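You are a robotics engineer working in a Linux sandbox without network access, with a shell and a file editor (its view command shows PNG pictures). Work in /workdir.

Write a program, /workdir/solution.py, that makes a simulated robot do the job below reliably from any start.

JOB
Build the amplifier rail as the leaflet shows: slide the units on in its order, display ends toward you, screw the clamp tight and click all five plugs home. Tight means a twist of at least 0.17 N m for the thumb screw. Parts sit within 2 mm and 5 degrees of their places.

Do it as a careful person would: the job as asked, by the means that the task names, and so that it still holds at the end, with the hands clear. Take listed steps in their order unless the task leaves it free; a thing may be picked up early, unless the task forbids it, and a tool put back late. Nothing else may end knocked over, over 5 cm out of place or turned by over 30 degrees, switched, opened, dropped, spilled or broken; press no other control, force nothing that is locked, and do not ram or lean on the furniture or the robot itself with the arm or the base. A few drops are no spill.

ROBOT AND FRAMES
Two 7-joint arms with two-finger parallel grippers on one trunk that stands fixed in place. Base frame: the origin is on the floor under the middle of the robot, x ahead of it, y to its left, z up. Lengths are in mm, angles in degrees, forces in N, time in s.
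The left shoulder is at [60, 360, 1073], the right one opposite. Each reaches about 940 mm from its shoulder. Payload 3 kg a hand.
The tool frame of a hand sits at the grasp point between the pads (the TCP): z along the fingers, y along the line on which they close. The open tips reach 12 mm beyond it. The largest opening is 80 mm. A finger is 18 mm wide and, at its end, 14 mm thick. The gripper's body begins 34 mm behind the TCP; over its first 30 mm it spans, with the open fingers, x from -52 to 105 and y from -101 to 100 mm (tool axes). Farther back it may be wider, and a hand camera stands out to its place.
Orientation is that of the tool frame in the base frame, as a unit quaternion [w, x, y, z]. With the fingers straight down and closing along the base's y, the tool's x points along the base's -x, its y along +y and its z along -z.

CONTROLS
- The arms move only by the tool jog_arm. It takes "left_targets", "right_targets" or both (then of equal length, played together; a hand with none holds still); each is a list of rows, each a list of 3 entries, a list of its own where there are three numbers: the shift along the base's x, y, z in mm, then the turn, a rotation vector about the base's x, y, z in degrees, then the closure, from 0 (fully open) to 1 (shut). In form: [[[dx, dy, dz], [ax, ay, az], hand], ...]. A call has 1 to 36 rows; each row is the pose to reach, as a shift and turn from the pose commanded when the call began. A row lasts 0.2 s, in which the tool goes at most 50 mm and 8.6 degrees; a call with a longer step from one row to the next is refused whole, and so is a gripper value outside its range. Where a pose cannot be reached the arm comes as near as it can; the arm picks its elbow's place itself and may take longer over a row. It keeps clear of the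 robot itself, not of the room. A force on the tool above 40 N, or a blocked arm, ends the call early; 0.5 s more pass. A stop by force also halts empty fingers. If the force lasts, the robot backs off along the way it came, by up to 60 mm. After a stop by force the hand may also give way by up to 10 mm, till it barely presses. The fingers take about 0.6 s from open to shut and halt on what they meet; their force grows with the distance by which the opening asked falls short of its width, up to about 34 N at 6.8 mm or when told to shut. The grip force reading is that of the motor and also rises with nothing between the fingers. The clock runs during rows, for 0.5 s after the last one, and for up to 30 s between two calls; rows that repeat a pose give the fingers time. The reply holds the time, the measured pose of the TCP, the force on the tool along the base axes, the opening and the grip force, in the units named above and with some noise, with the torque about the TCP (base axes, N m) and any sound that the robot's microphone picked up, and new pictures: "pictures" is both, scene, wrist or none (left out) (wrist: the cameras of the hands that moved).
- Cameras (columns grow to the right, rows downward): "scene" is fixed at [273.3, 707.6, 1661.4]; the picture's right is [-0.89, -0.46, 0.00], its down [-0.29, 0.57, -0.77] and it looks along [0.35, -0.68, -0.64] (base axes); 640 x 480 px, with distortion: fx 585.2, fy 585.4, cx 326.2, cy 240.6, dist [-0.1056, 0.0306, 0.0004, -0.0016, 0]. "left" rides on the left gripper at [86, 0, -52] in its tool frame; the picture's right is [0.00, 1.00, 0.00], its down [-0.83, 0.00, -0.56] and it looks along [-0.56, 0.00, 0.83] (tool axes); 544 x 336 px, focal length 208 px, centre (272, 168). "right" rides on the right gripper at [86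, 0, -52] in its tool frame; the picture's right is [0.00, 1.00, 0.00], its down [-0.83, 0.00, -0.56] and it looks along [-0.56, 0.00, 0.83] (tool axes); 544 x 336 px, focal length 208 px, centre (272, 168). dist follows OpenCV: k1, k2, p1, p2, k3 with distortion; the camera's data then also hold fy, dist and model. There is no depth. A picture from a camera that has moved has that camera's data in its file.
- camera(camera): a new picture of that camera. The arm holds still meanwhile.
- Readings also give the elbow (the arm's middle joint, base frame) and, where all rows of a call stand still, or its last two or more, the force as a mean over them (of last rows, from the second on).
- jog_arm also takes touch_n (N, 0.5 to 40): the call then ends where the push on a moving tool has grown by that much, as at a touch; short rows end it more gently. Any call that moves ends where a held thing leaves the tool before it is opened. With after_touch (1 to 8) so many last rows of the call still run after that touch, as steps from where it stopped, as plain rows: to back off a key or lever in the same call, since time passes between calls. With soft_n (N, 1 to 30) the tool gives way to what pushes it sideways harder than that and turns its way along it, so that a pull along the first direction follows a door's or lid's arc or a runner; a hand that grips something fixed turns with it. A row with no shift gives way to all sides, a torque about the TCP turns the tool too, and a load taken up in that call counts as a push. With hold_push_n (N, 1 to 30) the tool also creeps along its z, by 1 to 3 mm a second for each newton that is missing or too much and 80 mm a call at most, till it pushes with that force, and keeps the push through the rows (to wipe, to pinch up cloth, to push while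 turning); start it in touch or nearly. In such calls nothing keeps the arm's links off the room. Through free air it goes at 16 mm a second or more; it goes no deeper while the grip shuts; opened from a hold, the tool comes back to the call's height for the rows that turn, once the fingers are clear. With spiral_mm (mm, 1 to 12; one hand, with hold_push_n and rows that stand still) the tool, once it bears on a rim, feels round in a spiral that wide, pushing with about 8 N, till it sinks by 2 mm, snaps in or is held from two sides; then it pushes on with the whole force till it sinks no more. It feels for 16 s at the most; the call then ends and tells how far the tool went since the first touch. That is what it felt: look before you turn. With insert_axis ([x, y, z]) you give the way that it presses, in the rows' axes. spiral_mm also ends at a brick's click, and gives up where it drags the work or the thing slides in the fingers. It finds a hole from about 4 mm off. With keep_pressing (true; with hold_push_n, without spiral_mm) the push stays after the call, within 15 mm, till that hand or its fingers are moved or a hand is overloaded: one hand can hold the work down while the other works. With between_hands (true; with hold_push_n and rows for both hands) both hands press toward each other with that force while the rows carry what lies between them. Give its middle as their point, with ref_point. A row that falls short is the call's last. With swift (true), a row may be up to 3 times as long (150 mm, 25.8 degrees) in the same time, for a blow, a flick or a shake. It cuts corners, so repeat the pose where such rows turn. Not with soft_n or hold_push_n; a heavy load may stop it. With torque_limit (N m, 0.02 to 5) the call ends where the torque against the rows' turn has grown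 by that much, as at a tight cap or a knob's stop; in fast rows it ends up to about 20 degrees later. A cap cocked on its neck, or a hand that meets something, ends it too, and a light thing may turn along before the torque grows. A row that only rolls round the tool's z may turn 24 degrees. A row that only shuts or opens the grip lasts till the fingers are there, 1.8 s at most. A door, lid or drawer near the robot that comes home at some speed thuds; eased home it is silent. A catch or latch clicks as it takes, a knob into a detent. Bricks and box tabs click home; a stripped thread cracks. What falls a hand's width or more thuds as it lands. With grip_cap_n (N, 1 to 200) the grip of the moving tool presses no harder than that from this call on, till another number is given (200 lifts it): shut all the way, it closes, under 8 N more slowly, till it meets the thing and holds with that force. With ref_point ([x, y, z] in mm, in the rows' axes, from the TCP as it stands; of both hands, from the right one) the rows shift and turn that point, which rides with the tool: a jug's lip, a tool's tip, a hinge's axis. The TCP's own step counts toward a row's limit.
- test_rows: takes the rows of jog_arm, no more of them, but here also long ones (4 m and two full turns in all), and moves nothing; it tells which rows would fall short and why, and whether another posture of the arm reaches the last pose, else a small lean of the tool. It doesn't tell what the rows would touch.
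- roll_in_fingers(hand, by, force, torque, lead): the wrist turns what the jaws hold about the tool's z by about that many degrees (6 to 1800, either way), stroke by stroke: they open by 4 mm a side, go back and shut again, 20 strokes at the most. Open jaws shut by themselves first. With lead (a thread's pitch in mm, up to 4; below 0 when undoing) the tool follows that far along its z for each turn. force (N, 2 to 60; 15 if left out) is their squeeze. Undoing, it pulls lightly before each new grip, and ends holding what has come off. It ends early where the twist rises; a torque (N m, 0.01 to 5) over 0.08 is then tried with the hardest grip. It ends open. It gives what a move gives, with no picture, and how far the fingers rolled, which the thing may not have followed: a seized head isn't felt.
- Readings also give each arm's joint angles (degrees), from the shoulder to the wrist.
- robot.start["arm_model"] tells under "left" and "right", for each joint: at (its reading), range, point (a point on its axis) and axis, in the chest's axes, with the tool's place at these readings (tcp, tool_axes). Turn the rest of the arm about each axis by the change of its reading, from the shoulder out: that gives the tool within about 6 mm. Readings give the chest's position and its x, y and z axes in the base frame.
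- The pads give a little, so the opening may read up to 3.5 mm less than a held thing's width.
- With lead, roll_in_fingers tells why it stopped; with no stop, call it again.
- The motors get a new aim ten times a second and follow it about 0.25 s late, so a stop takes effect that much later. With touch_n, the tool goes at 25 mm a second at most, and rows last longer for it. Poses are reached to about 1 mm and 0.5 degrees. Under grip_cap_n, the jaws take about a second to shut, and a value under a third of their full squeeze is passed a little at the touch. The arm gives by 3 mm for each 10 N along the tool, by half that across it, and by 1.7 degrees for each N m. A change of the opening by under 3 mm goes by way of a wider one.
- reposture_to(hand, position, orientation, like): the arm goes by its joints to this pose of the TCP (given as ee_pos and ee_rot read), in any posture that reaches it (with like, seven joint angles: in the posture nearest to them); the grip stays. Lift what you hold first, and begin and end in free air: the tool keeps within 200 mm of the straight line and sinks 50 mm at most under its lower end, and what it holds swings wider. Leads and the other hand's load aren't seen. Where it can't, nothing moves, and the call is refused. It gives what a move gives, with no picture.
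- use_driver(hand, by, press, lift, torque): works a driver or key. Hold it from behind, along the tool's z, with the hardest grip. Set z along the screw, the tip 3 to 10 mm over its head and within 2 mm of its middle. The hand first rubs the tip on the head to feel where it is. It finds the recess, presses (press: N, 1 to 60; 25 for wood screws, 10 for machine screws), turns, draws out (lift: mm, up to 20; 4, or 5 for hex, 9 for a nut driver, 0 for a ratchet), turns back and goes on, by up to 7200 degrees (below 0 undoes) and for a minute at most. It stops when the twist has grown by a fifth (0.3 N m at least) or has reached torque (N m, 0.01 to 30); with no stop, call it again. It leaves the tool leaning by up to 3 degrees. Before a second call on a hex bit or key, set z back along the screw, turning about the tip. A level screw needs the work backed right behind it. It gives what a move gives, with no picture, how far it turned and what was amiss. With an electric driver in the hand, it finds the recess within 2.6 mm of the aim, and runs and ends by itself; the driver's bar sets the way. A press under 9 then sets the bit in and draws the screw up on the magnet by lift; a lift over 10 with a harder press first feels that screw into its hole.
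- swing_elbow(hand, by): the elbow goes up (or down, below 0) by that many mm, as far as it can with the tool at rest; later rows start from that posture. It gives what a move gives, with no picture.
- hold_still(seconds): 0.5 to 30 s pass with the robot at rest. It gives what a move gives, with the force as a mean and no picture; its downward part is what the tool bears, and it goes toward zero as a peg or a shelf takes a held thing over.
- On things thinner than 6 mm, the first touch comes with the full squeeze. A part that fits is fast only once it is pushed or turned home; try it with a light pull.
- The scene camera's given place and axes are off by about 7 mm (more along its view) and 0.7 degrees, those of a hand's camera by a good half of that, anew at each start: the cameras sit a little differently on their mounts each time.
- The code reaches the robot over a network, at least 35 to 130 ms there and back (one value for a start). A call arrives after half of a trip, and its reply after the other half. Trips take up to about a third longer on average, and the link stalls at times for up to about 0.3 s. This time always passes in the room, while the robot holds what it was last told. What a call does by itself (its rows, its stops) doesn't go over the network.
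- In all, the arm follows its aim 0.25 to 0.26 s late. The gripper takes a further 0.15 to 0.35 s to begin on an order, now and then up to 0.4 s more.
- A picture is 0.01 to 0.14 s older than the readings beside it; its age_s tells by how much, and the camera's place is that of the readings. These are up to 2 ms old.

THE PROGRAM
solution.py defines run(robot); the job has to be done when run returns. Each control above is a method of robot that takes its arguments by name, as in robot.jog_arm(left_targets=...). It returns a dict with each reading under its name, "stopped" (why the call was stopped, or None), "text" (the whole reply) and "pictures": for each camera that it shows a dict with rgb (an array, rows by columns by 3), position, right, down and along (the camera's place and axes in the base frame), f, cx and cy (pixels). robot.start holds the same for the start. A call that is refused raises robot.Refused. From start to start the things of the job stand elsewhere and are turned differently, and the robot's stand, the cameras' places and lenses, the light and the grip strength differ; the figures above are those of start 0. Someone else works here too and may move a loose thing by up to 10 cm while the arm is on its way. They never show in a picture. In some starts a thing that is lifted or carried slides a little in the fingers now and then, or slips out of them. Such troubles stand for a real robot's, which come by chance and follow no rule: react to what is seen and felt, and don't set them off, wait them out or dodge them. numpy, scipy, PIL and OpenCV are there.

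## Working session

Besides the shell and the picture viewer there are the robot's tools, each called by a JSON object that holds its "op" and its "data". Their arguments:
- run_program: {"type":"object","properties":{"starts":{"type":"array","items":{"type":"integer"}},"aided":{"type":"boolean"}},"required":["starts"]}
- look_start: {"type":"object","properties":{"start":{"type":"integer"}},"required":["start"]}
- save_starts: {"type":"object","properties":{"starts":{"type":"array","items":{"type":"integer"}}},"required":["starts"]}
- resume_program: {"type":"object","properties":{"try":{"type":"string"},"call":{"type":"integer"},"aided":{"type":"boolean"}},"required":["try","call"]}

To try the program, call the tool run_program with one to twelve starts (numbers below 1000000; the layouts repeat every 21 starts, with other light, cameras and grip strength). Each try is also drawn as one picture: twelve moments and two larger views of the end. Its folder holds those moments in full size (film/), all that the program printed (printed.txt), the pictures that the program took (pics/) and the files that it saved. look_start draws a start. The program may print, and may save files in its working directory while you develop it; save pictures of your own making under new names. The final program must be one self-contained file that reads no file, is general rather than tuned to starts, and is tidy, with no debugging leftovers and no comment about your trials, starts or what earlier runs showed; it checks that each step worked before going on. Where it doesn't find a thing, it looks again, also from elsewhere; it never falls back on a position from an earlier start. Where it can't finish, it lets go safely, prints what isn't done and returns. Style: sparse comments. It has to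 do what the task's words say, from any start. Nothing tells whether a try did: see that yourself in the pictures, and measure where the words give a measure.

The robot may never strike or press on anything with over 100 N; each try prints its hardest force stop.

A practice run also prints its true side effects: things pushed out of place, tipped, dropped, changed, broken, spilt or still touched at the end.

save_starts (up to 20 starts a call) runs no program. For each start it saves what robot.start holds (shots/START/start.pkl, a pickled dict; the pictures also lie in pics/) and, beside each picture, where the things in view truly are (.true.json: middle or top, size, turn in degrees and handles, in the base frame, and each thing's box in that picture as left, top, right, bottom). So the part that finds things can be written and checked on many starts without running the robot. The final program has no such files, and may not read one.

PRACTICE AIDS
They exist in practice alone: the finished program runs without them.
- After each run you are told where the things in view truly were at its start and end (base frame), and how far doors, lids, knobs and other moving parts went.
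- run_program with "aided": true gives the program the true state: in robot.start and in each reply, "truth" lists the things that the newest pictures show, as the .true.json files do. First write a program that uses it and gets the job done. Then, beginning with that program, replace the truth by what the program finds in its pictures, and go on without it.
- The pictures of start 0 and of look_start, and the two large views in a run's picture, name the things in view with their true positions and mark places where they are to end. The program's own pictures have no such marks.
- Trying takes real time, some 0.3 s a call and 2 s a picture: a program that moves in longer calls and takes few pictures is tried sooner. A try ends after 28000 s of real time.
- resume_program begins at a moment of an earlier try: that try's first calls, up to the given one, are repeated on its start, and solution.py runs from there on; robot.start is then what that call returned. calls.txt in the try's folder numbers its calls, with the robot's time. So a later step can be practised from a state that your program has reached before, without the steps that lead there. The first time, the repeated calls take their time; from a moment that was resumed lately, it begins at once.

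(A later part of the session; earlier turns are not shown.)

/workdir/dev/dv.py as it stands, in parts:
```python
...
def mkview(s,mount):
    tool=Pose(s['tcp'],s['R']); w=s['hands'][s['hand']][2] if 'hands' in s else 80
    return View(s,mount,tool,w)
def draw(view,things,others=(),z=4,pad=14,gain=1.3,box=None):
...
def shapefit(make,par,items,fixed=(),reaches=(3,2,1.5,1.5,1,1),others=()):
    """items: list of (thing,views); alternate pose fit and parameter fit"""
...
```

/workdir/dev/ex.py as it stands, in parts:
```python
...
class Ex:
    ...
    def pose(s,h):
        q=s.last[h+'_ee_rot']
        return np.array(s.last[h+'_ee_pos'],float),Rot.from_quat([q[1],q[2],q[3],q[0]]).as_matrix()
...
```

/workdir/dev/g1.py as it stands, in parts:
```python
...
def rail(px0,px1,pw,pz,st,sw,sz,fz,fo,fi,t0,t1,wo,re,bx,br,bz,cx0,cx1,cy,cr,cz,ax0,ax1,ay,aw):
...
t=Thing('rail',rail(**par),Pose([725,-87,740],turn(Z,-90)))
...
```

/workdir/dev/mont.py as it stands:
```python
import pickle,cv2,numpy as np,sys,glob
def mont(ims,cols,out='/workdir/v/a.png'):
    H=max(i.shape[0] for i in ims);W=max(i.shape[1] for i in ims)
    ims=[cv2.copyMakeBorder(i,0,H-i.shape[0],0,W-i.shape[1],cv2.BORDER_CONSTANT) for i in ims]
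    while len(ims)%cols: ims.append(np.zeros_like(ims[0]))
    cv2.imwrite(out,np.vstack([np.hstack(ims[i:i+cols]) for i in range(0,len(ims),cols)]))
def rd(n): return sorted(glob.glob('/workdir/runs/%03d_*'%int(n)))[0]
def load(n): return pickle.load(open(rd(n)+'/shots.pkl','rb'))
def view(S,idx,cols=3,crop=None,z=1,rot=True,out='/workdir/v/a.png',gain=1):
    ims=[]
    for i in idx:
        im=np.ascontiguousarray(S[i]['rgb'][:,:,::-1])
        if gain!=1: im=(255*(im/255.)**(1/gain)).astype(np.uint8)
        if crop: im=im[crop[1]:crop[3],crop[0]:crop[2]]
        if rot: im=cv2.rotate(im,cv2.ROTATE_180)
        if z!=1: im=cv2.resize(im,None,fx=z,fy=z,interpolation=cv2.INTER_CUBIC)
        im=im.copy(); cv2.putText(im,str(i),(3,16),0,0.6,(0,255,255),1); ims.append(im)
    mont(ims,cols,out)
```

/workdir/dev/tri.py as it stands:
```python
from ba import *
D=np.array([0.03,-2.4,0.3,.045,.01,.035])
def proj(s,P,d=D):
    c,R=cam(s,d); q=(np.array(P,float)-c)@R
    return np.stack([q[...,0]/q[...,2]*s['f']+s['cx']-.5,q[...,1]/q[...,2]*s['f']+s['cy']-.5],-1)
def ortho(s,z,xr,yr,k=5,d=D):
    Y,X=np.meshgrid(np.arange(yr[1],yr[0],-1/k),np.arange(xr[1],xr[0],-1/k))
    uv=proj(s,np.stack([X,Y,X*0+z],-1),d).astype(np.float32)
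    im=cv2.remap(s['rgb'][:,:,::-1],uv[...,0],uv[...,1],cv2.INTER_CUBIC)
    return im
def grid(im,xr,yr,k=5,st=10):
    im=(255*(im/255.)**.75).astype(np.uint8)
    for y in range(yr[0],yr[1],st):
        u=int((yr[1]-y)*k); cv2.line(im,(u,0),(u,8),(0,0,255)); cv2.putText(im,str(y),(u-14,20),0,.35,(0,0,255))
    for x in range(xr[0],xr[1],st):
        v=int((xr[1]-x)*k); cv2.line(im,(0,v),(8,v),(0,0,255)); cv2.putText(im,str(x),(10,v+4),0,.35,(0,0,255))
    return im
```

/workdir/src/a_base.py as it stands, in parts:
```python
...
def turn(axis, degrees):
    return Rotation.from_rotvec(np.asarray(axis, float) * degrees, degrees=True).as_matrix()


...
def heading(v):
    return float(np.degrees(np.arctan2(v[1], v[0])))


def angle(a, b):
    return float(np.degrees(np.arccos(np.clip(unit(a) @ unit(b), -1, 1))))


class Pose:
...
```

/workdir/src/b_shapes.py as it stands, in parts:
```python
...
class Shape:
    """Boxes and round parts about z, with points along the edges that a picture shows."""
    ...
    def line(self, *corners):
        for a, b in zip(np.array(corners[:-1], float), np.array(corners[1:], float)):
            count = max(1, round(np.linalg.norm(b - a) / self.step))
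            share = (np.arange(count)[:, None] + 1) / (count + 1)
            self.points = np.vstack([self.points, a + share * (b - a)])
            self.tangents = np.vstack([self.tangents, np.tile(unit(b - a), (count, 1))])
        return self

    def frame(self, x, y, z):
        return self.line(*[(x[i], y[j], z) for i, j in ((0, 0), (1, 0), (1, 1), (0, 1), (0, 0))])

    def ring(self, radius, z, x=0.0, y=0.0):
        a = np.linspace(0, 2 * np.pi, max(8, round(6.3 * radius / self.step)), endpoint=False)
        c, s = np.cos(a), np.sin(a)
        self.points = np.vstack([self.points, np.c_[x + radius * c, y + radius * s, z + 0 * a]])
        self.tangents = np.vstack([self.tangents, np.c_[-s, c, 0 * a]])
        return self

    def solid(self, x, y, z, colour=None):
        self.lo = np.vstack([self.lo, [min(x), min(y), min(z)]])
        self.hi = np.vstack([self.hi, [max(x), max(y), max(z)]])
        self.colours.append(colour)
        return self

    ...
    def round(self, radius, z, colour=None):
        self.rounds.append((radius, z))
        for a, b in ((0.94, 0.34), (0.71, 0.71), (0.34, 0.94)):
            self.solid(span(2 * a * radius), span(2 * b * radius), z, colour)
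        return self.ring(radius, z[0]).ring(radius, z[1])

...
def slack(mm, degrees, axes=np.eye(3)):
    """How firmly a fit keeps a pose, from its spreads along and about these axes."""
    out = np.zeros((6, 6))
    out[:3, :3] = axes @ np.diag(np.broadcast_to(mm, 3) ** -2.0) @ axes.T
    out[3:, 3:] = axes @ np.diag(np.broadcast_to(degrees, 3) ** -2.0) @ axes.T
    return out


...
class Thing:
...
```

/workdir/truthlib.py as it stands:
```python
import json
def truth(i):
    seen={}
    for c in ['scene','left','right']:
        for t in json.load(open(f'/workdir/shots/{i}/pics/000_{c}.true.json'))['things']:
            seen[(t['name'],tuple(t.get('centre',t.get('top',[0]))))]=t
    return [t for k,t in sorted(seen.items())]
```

View /workdir/v/a.png

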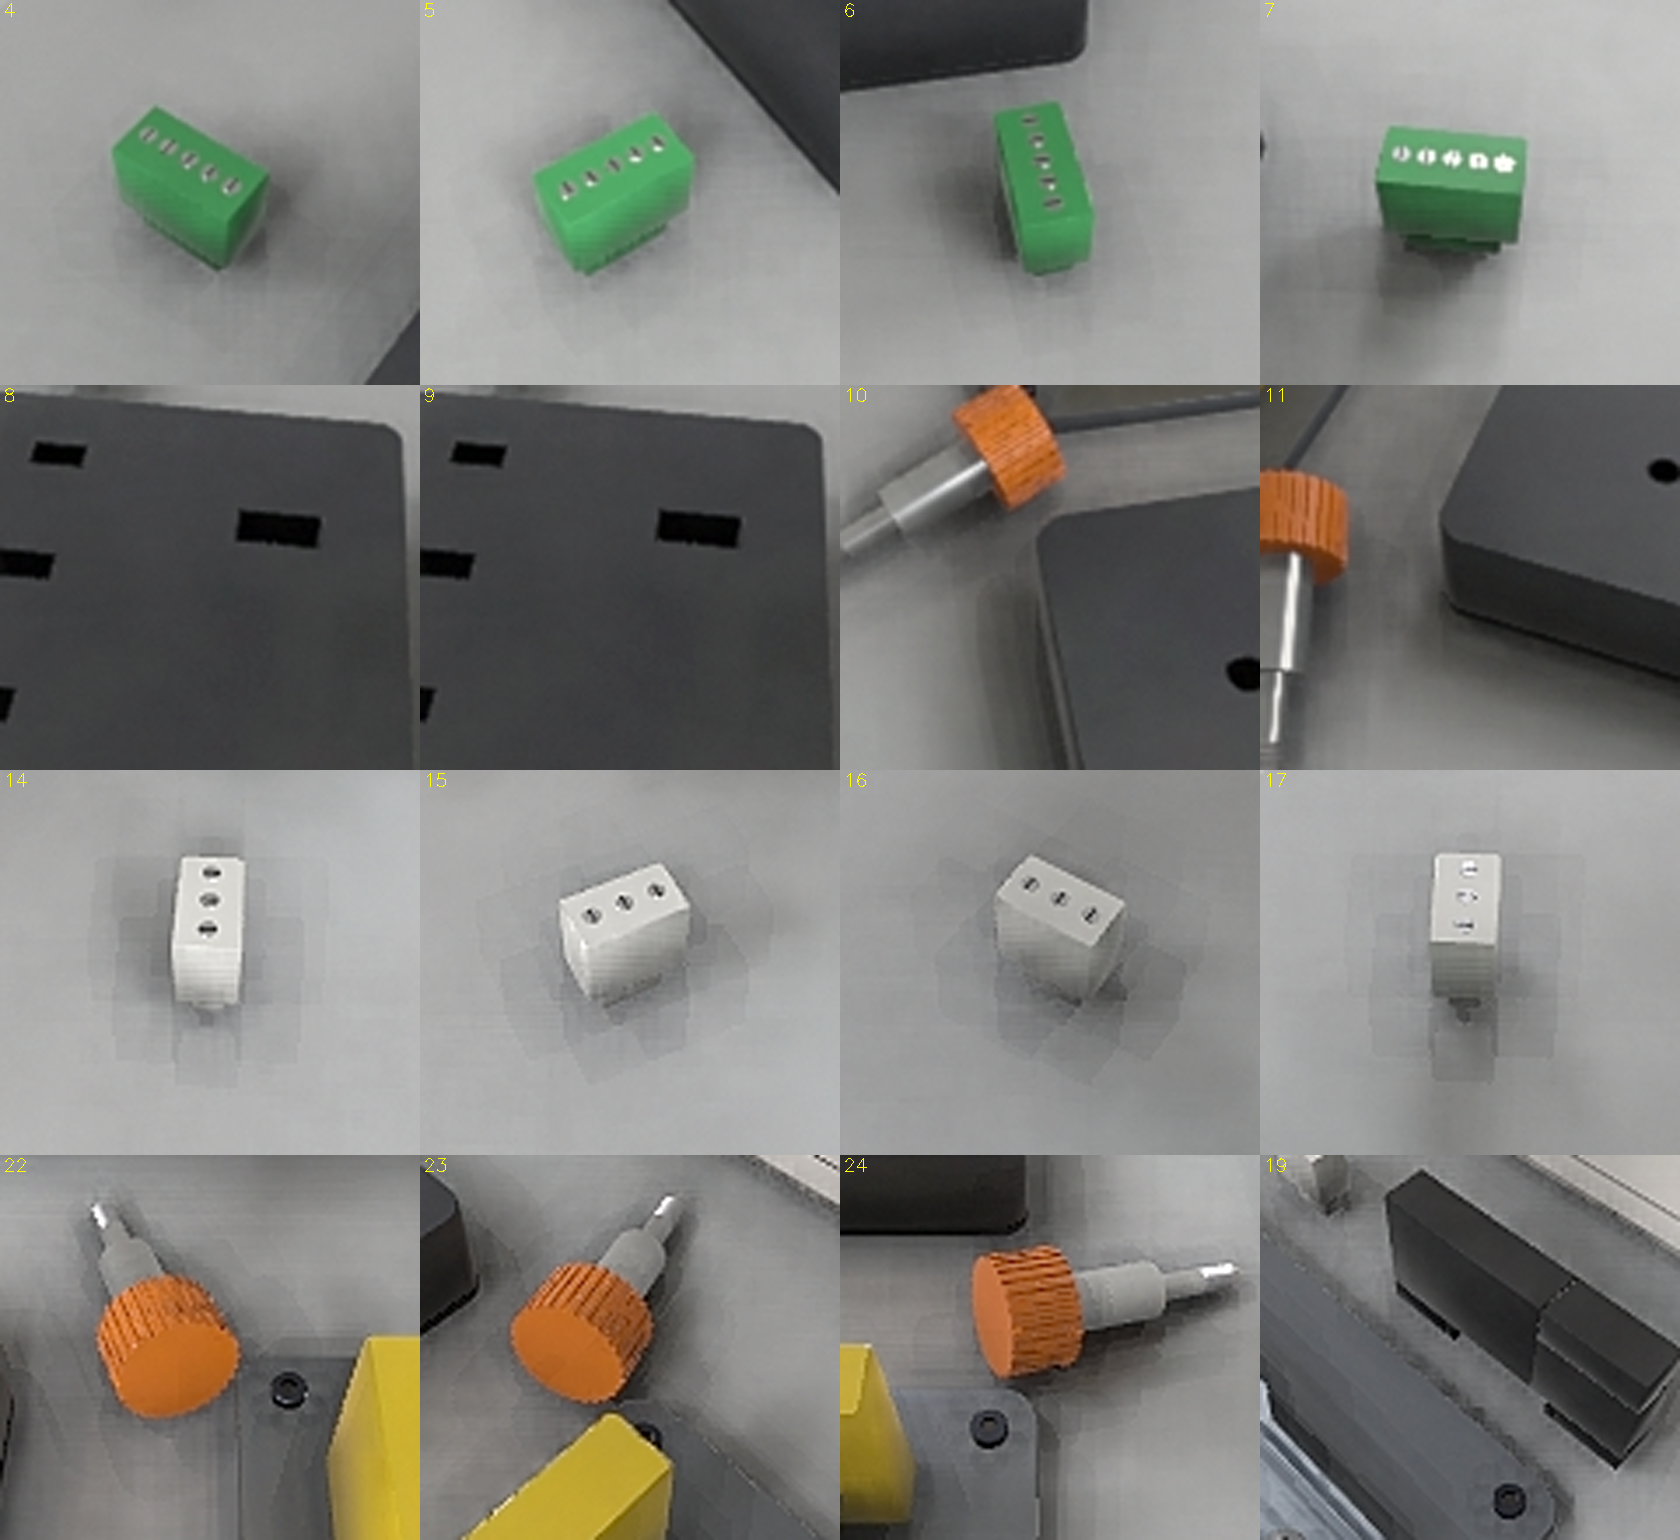

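```bash
cd /workdir/dev; cat > g2.py <<'E'
from dv import *
exec(open('g1.py').read().split('par=dict')[0].split('\n',2)[2])
rp=dict(px0=-27.0,px1=179.6,pw=48,pz=6,st=11,sw=25.7,sz=46.5,fz=21.2,fo=17.5,fi=12,t0=120.3,t1=127.6,wo=13.3,re=165,bx=93.4,br=7.5,bz=20.3,cx0=-17.7,cx1=170.3,cy=39,cr=3.25,cz=9,ax0=108,ax1=116.5,ay=30,aw=4.2)
mr=np.array([ 0.27,-2.18,0.3,0.1,-0.08,-0.02]); ml=np.zeros(6)
V4=[mkview(s,mr) for s in load(4)]; V=[mkview(s,ml if s['hand']=='left' else mr) for s in load(10)]
rl=Thing('rail',rail(**rp),Pose([725,-86.7,740],turn(Z,-90)))
vs=[V4[i] for i in (0,3,4,5,6,7,8,9)]+V[:4]+V[18:25]
fit([rl],vs,calibrate=True,reaches=(6,5,4,3,2,2,1.5,1,1)); print(mr.round(2),ml.round(2),rl.pose.p,heading(rl.pose.R[:,0]),rl.support)
shapefit(rail,rp,[(rl,vs)],reaches=(1.5,1,1))
def P(x,y,yaw,z=740): return Pose([x,y,z],turn(Z,yaw))
def amp(w,l,h,dw,d0,d1,dh,sw,s0,s1,fo,fh):
    s=Shape(3.03); s.box((-w,w),(-l,l),(0,h),floor=False)
    for k in (1,-1):
        for j in (1,-1): s.line((k*w,j*l,0),(k*w,j*fo,0),(k*w,j*fo,fh*.6))
        s.line((-w,k*l,0),(w,k*l,0)); s.line((k*w,-17,fh),(k*w,17,fh))
    if dw>0: s.frame((-dw,dw),(d0,d1),dh).solid((-dw,dw),(d0,d1),(h,dh))
    if sw>0: s.frame((-sw,sw),(s0,s1),h)
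    return s
par=dict(w=6,l=36,h=36,dw=5,d0=-34,d1=8,dh=37.5,sw=3.3,s0=17,s1=30,fo=14.5,fh=6)
it=[(Thing('a',None,P(639,-201,101)),V4[7:10]),(Thing('a',None,P(630,-412,-140)),V4[13:16]),(Thing('a',None,P(750,-460,111)),V4[16:19])]
shapefit(amp,par,it); print([(t.pose.p.round(1),round(heading(t.pose.R[:,0]),1)) for t,_ in it])
ims=[draw(V4[9],[it[0][0]]),draw(V4[13],[it[1][0]])]
par=dict(w=12,l=36,h=36,dw=-1,d0=0,d1=0,dh=0,sw=4,s0=14,s1=33,fo=14.5,fh=6)
it=[(Thing('a',None,P(826,-518,-6)),V4[19:22])]; shapefit(amp,par,it,fixed=('dw','d0','d1','dh')); ims.append(draw(V4[19],[it[0][0]]))
par=dict(w=6,l=36,h=36,dw=-1,d0=0,d1=0,dh=0,sw=-1,s0=14,s1=33,fo=14.5,fh=6)
it=[(Thing('a',None,P(794,-232,-179)),V[18:22])]; shapefit(amp,par,it,fixed=('dw','d0','d1','dh','sw','s0','s1')); ims.append(draw(V[19],[it[0][0]]))
def clamp(w,l,h,r,fo,fh,hy):
    s=Shape(2.53); s.box((-w,w),(-l,l),(0,h),floor=False).ring(r,h,0,hy)
    for k in (1,-1):
        for j in (1,-1): s.line((k*w,j*l,0),(k*w,j*fo,0))
        s.line((-w,k*l,0),(w,k*l,0)); s.line((k*w,-17,fh),(k*w,17,fh))
    return s
it=[(Thing('a',None,P(579,-313,168)),V4[10:13])]; shapefit(clamp,dict(w=9,l=25,h=20,r=3.5,fo=14.5,fh=6,hy=0),it); ims.append(draw(V4[10],[it[0][0]]))
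def plug(w,l,h,b,tw,tl):
    return Shape(2.03).box((-w,w),(-l,l),(b,h)).box((-tw,tw),(-tl,tl),(0,b))
it=[(Thing('a',None,P(577,-85,-143)),V[14:18]),(Thing('a',None,P(688,-114,-109,746)),[V4[i] for i in (3,5,6)]),(Thing('a',None,P(794,-156,0)),[V4[i] for i in (3,4,5)]+V[18:21])]
shapefit(plug,dict(w=5,l=9,h=24,b=8,tw=3,tl=6),it); ims.append(draw(V[15],[it[0][0]]));print([(t.pose.p.round(1),round(heading(t.pose.R[:,0]),1)) for t,_ in it])
it=[(Thing('a',None,P(678,162,-177)),V[4:8])]; shapefit(plug,dict(w=6,l=12,h=24,b=8,tw=3.5,tl=9),it); ims.append(draw(V[7],[it[0][0]]))
def screw(r,nr,tr,h0,n0,t0): return Shape(2.03).round(r,(h0,58)).round(nr,(n0,h0)).round(tr,(t0,n0))
best=None
for yaw in range(-180,180,10):
    R=turn(Z,yaw)@turn(X,78); t=Thing('s',screw(12,6,3,42,22,0),Pose(np.array([790,-39,748])-R[:,2]*29,R),slack(5,5))
    fit([t],V[22:25]+V[10:12],reaches=(5,3,2))
    if best is None or t.support>best.support: best=t
print(best.pose.p,best.pose.R[:,2],best.support)
shapefit(screw,dict(r=12,nr=6,tr=3,h0=42,n0=22,t0=0),[(best,V[22:25]+V[10:12])]); ims+=[draw(V[24],[best]),draw(V[10],[best])]
print(best.pose([0,0,58]),best.pose.p,angle(best.pose.R[:,2],Z))
mont(ims,5)
import tri
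S=load(10); xr=(650,780); yr=(-30,130)
cv2.imwrite('../v/b.png',tri.grid(tri.ortho(S[12],766,xr,yr,4,ml),xr,yr,4))
E
python3 g2.py
```

```text
[ 0.44 -2.55  0.71  0.05 -0.15  0.03] [-1.88 -0.56  4.01 -0.11  0.06  0.09] [724.83635393 -86.90131198 740.00038035] -89.91284621959788 0.7306918991790432
px0=-27.10(0.05) px1=179.81(0.03) pw=47.87(0.02) pz=5.98(0.03) st=10.97(0.03) sw=25.72(0.02) sz=46.50(0.03) fz=21.22(0.02) fo=17.57(0.01) fi=12.01(0.01) t0=120.37(0.26) t1=127.66(0.64) wo=13.41(0.38) re=165.00(0.73) bx=93.64(0.04) br=7.50(0.03) bz=20.35(0.05) cx0=-17.54(0.06) cx1=170.21(0.05) cy=38.95(0.04) cr=3.31(0.03) cz=9.03(0.05) ax0=107.91(0.32) ax1=116.53(0.08) ay=29.91(0.06) aw=4.10(0.16) | med res 0.20
w=5.67(0.02) l=35.96(0.03) h=36.37(0.04) dw=5.77(0.03) d0=-34.16(0.10) d1=5.93(0.07) dh=36.83(0.05) sw=3.28(0.05) s0=16.63(0.09) s1=29.20(0.09) fo=14.59(0.15) fh=6.04(0.11) | med res 0.22
[(array([ 639.2, -200.2,  740. ]), 101.3), (array([ 629.7, -411.2,  740. ]), -140.5), (array([ 749.8, -459. ,  740. ]), 111.1)]
w=11.85(0.03) l=35.70(0.04) h=36.35(0.07) sw=4.33(0.05) s0=13.63(0.12) s1=32.29(0.13) fo=14.29(0.31) fh=6.20(0.28) | med res 0.15
w=5.86(0.03) l=35.69(0.04) h=36.47(0.08) fo=14.50(0.18) fh=7.09(0.18) | med res 0.29
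w=8.76(0.03) l=24.73(0.05) h=20.38(0.07) r=3.37(0.08) fo=14.50(0.73) fh=7.28(0.18) hy=0.01(0.11) | med res 0.18
w=4.98(0.02) l=8.78(0.02) h=24.21(0.04) b=8.29(0.08) tw=2.56(0.06) tl=5.57(0.07) | med res 0.23
[(array([577. , -84.2, 740. ]), -143.7), (array([ 687.9, -113.1,  746. ]), -108.3), (array([ 793.7, -155. ,  740. ]), 1.3)]
w=5.69(0.04) l=11.57(0.04) h=24.32(0.07) b=5.17(0.18) tw=3.18(0.09) tl=8.65(0.73) | med res 0.35
[816.91137089 -28.52992643 742.79799395] [-0.91325422 -0.34959231  0.20916966] 0.594714417622595
r=11.88(0.02) nr=5.97(0.03) tr=2.74(0.04) h0=44.23(0.07) n0=22.23(0.09) t0=1.27(0.18) | med res 0.21
[763.88702704 -48.86287266 754.89819828] [816.92765599 -28.58941183 743.0796338 ] 78.24259088554847
```

View /workdir/v/a.png

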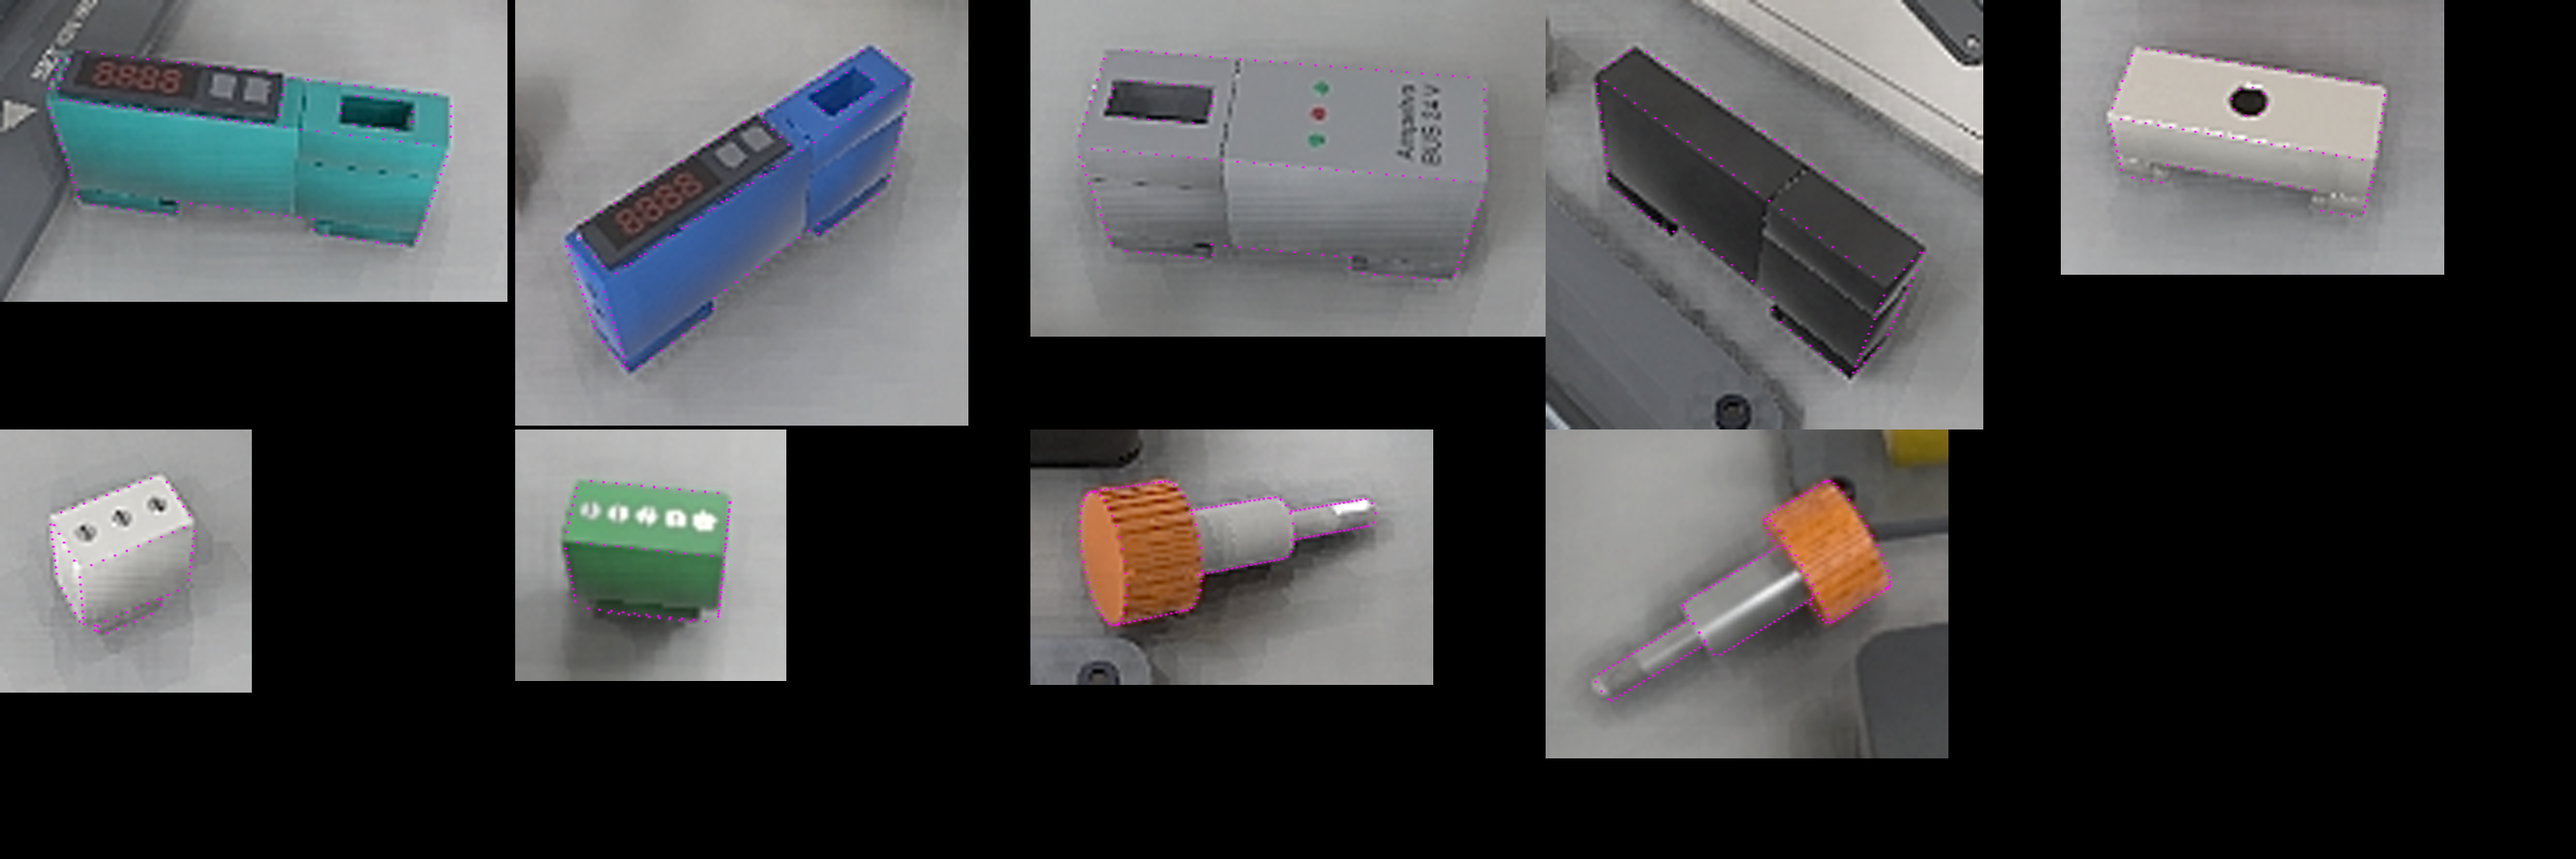

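View /workdir/v/b.png

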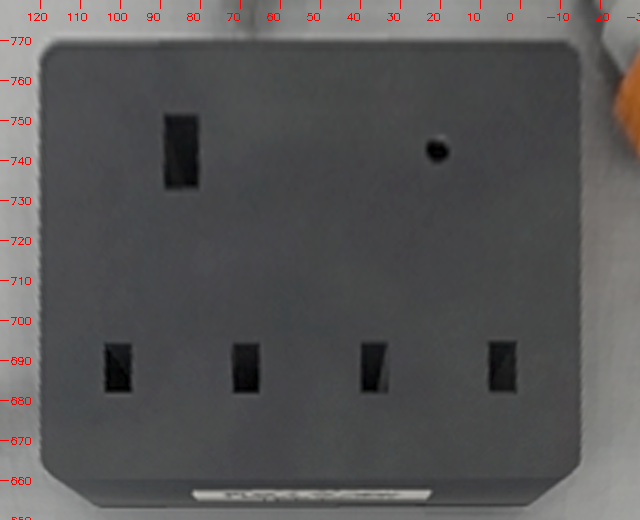

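```bash
cd /workdir
cd dev; python3 -c "
from tri import *
S=load(5); ml=np.array([-1.88,-.56,4.01,-.11,.06,.09]); ims=[]
for i in (0,2,5):
    s=S[i]; p=s['other'][0]; k=2.5
    A,B=np.meshgrid(np.arange(-130,130,1/k),np.arange(200,-25,-1/k))
    uv=proj(s,np.stack([p[0]-A,p[1]+0*A,p[2]+B],-1),ml).astype(np.float32)
    im=cv2.remap(s['rgb'][:,:,::-1],uv[...,0],uv[...,1],cv2.INTER_CUBIC)
    for a in range(-120,130,20):
        cv2.putText(im,str(a),(int((a+130)*k)-10,555),0,.35,(0,0,255))
        for b in range(-20,200,20): cv2.circle(im,(int((a+130)*k),int((200-b)*k)),1,(0,0,255),-1); cv2.putText(im,str(b),(0,int((200-b)*k)+3),0,.35,(0,0,255))
    ims.append(im); print(s['position']-p)
mont(ims,3)
"
```

```text
[ -2.7 309.7  29.5]
[ -2.3 309.5  29.8]
[ -2.7 308.3  29.4]
```

View /workdir/v/a.png

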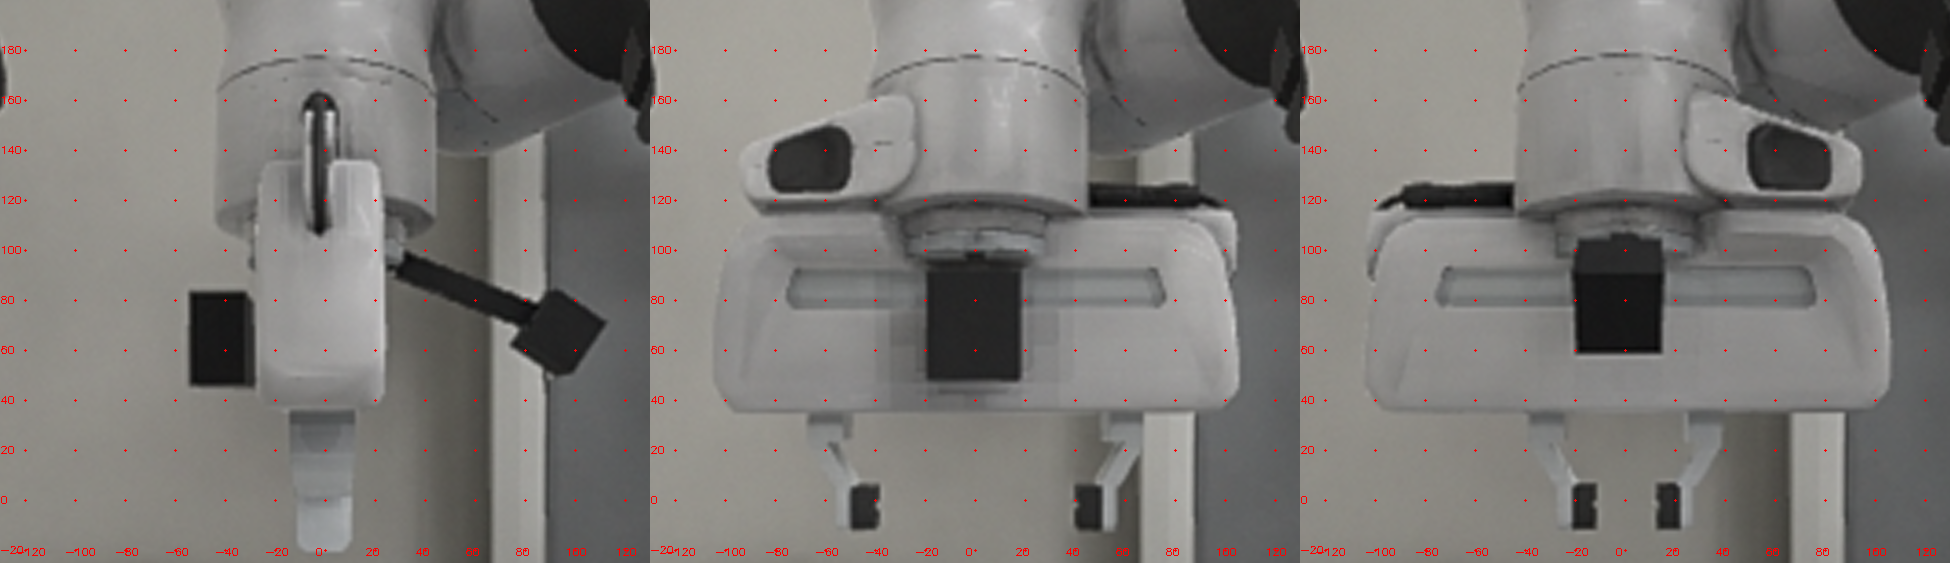

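```bash
cd /workdir; ls; ls dev src runs; wc -l src/*.py dev/*.py
```

```text
dev
pics
runs
shots
solution.py
src
start0
truthlib.py
v
dev:
__pycache__
ba.py
dv.py
ex.py
g1.py
g2.py
mont.py
tri.py

runs:
002_start7
003_start3
004_start3
005_start3
006_start3
007_start3
008_start0
008_start10
008_start13
008_start14
008_start2
008_start4
008_start5
008_start6
008_start7
008_start8
009_start7
010_start3

src:
a_base.py
b_shapes.py
c_fit.py
   57 src/a_base.py
   93 src/b_shapes.py
  130 src/c_fit.py
   39 dev/ba.py
   50 dev/dv.py
   42 dev/ex.py
   24 dev/g1.py
   51 dev/g2.py
   18 dev/mont.py
   17 dev/tri.py
  521 total
```

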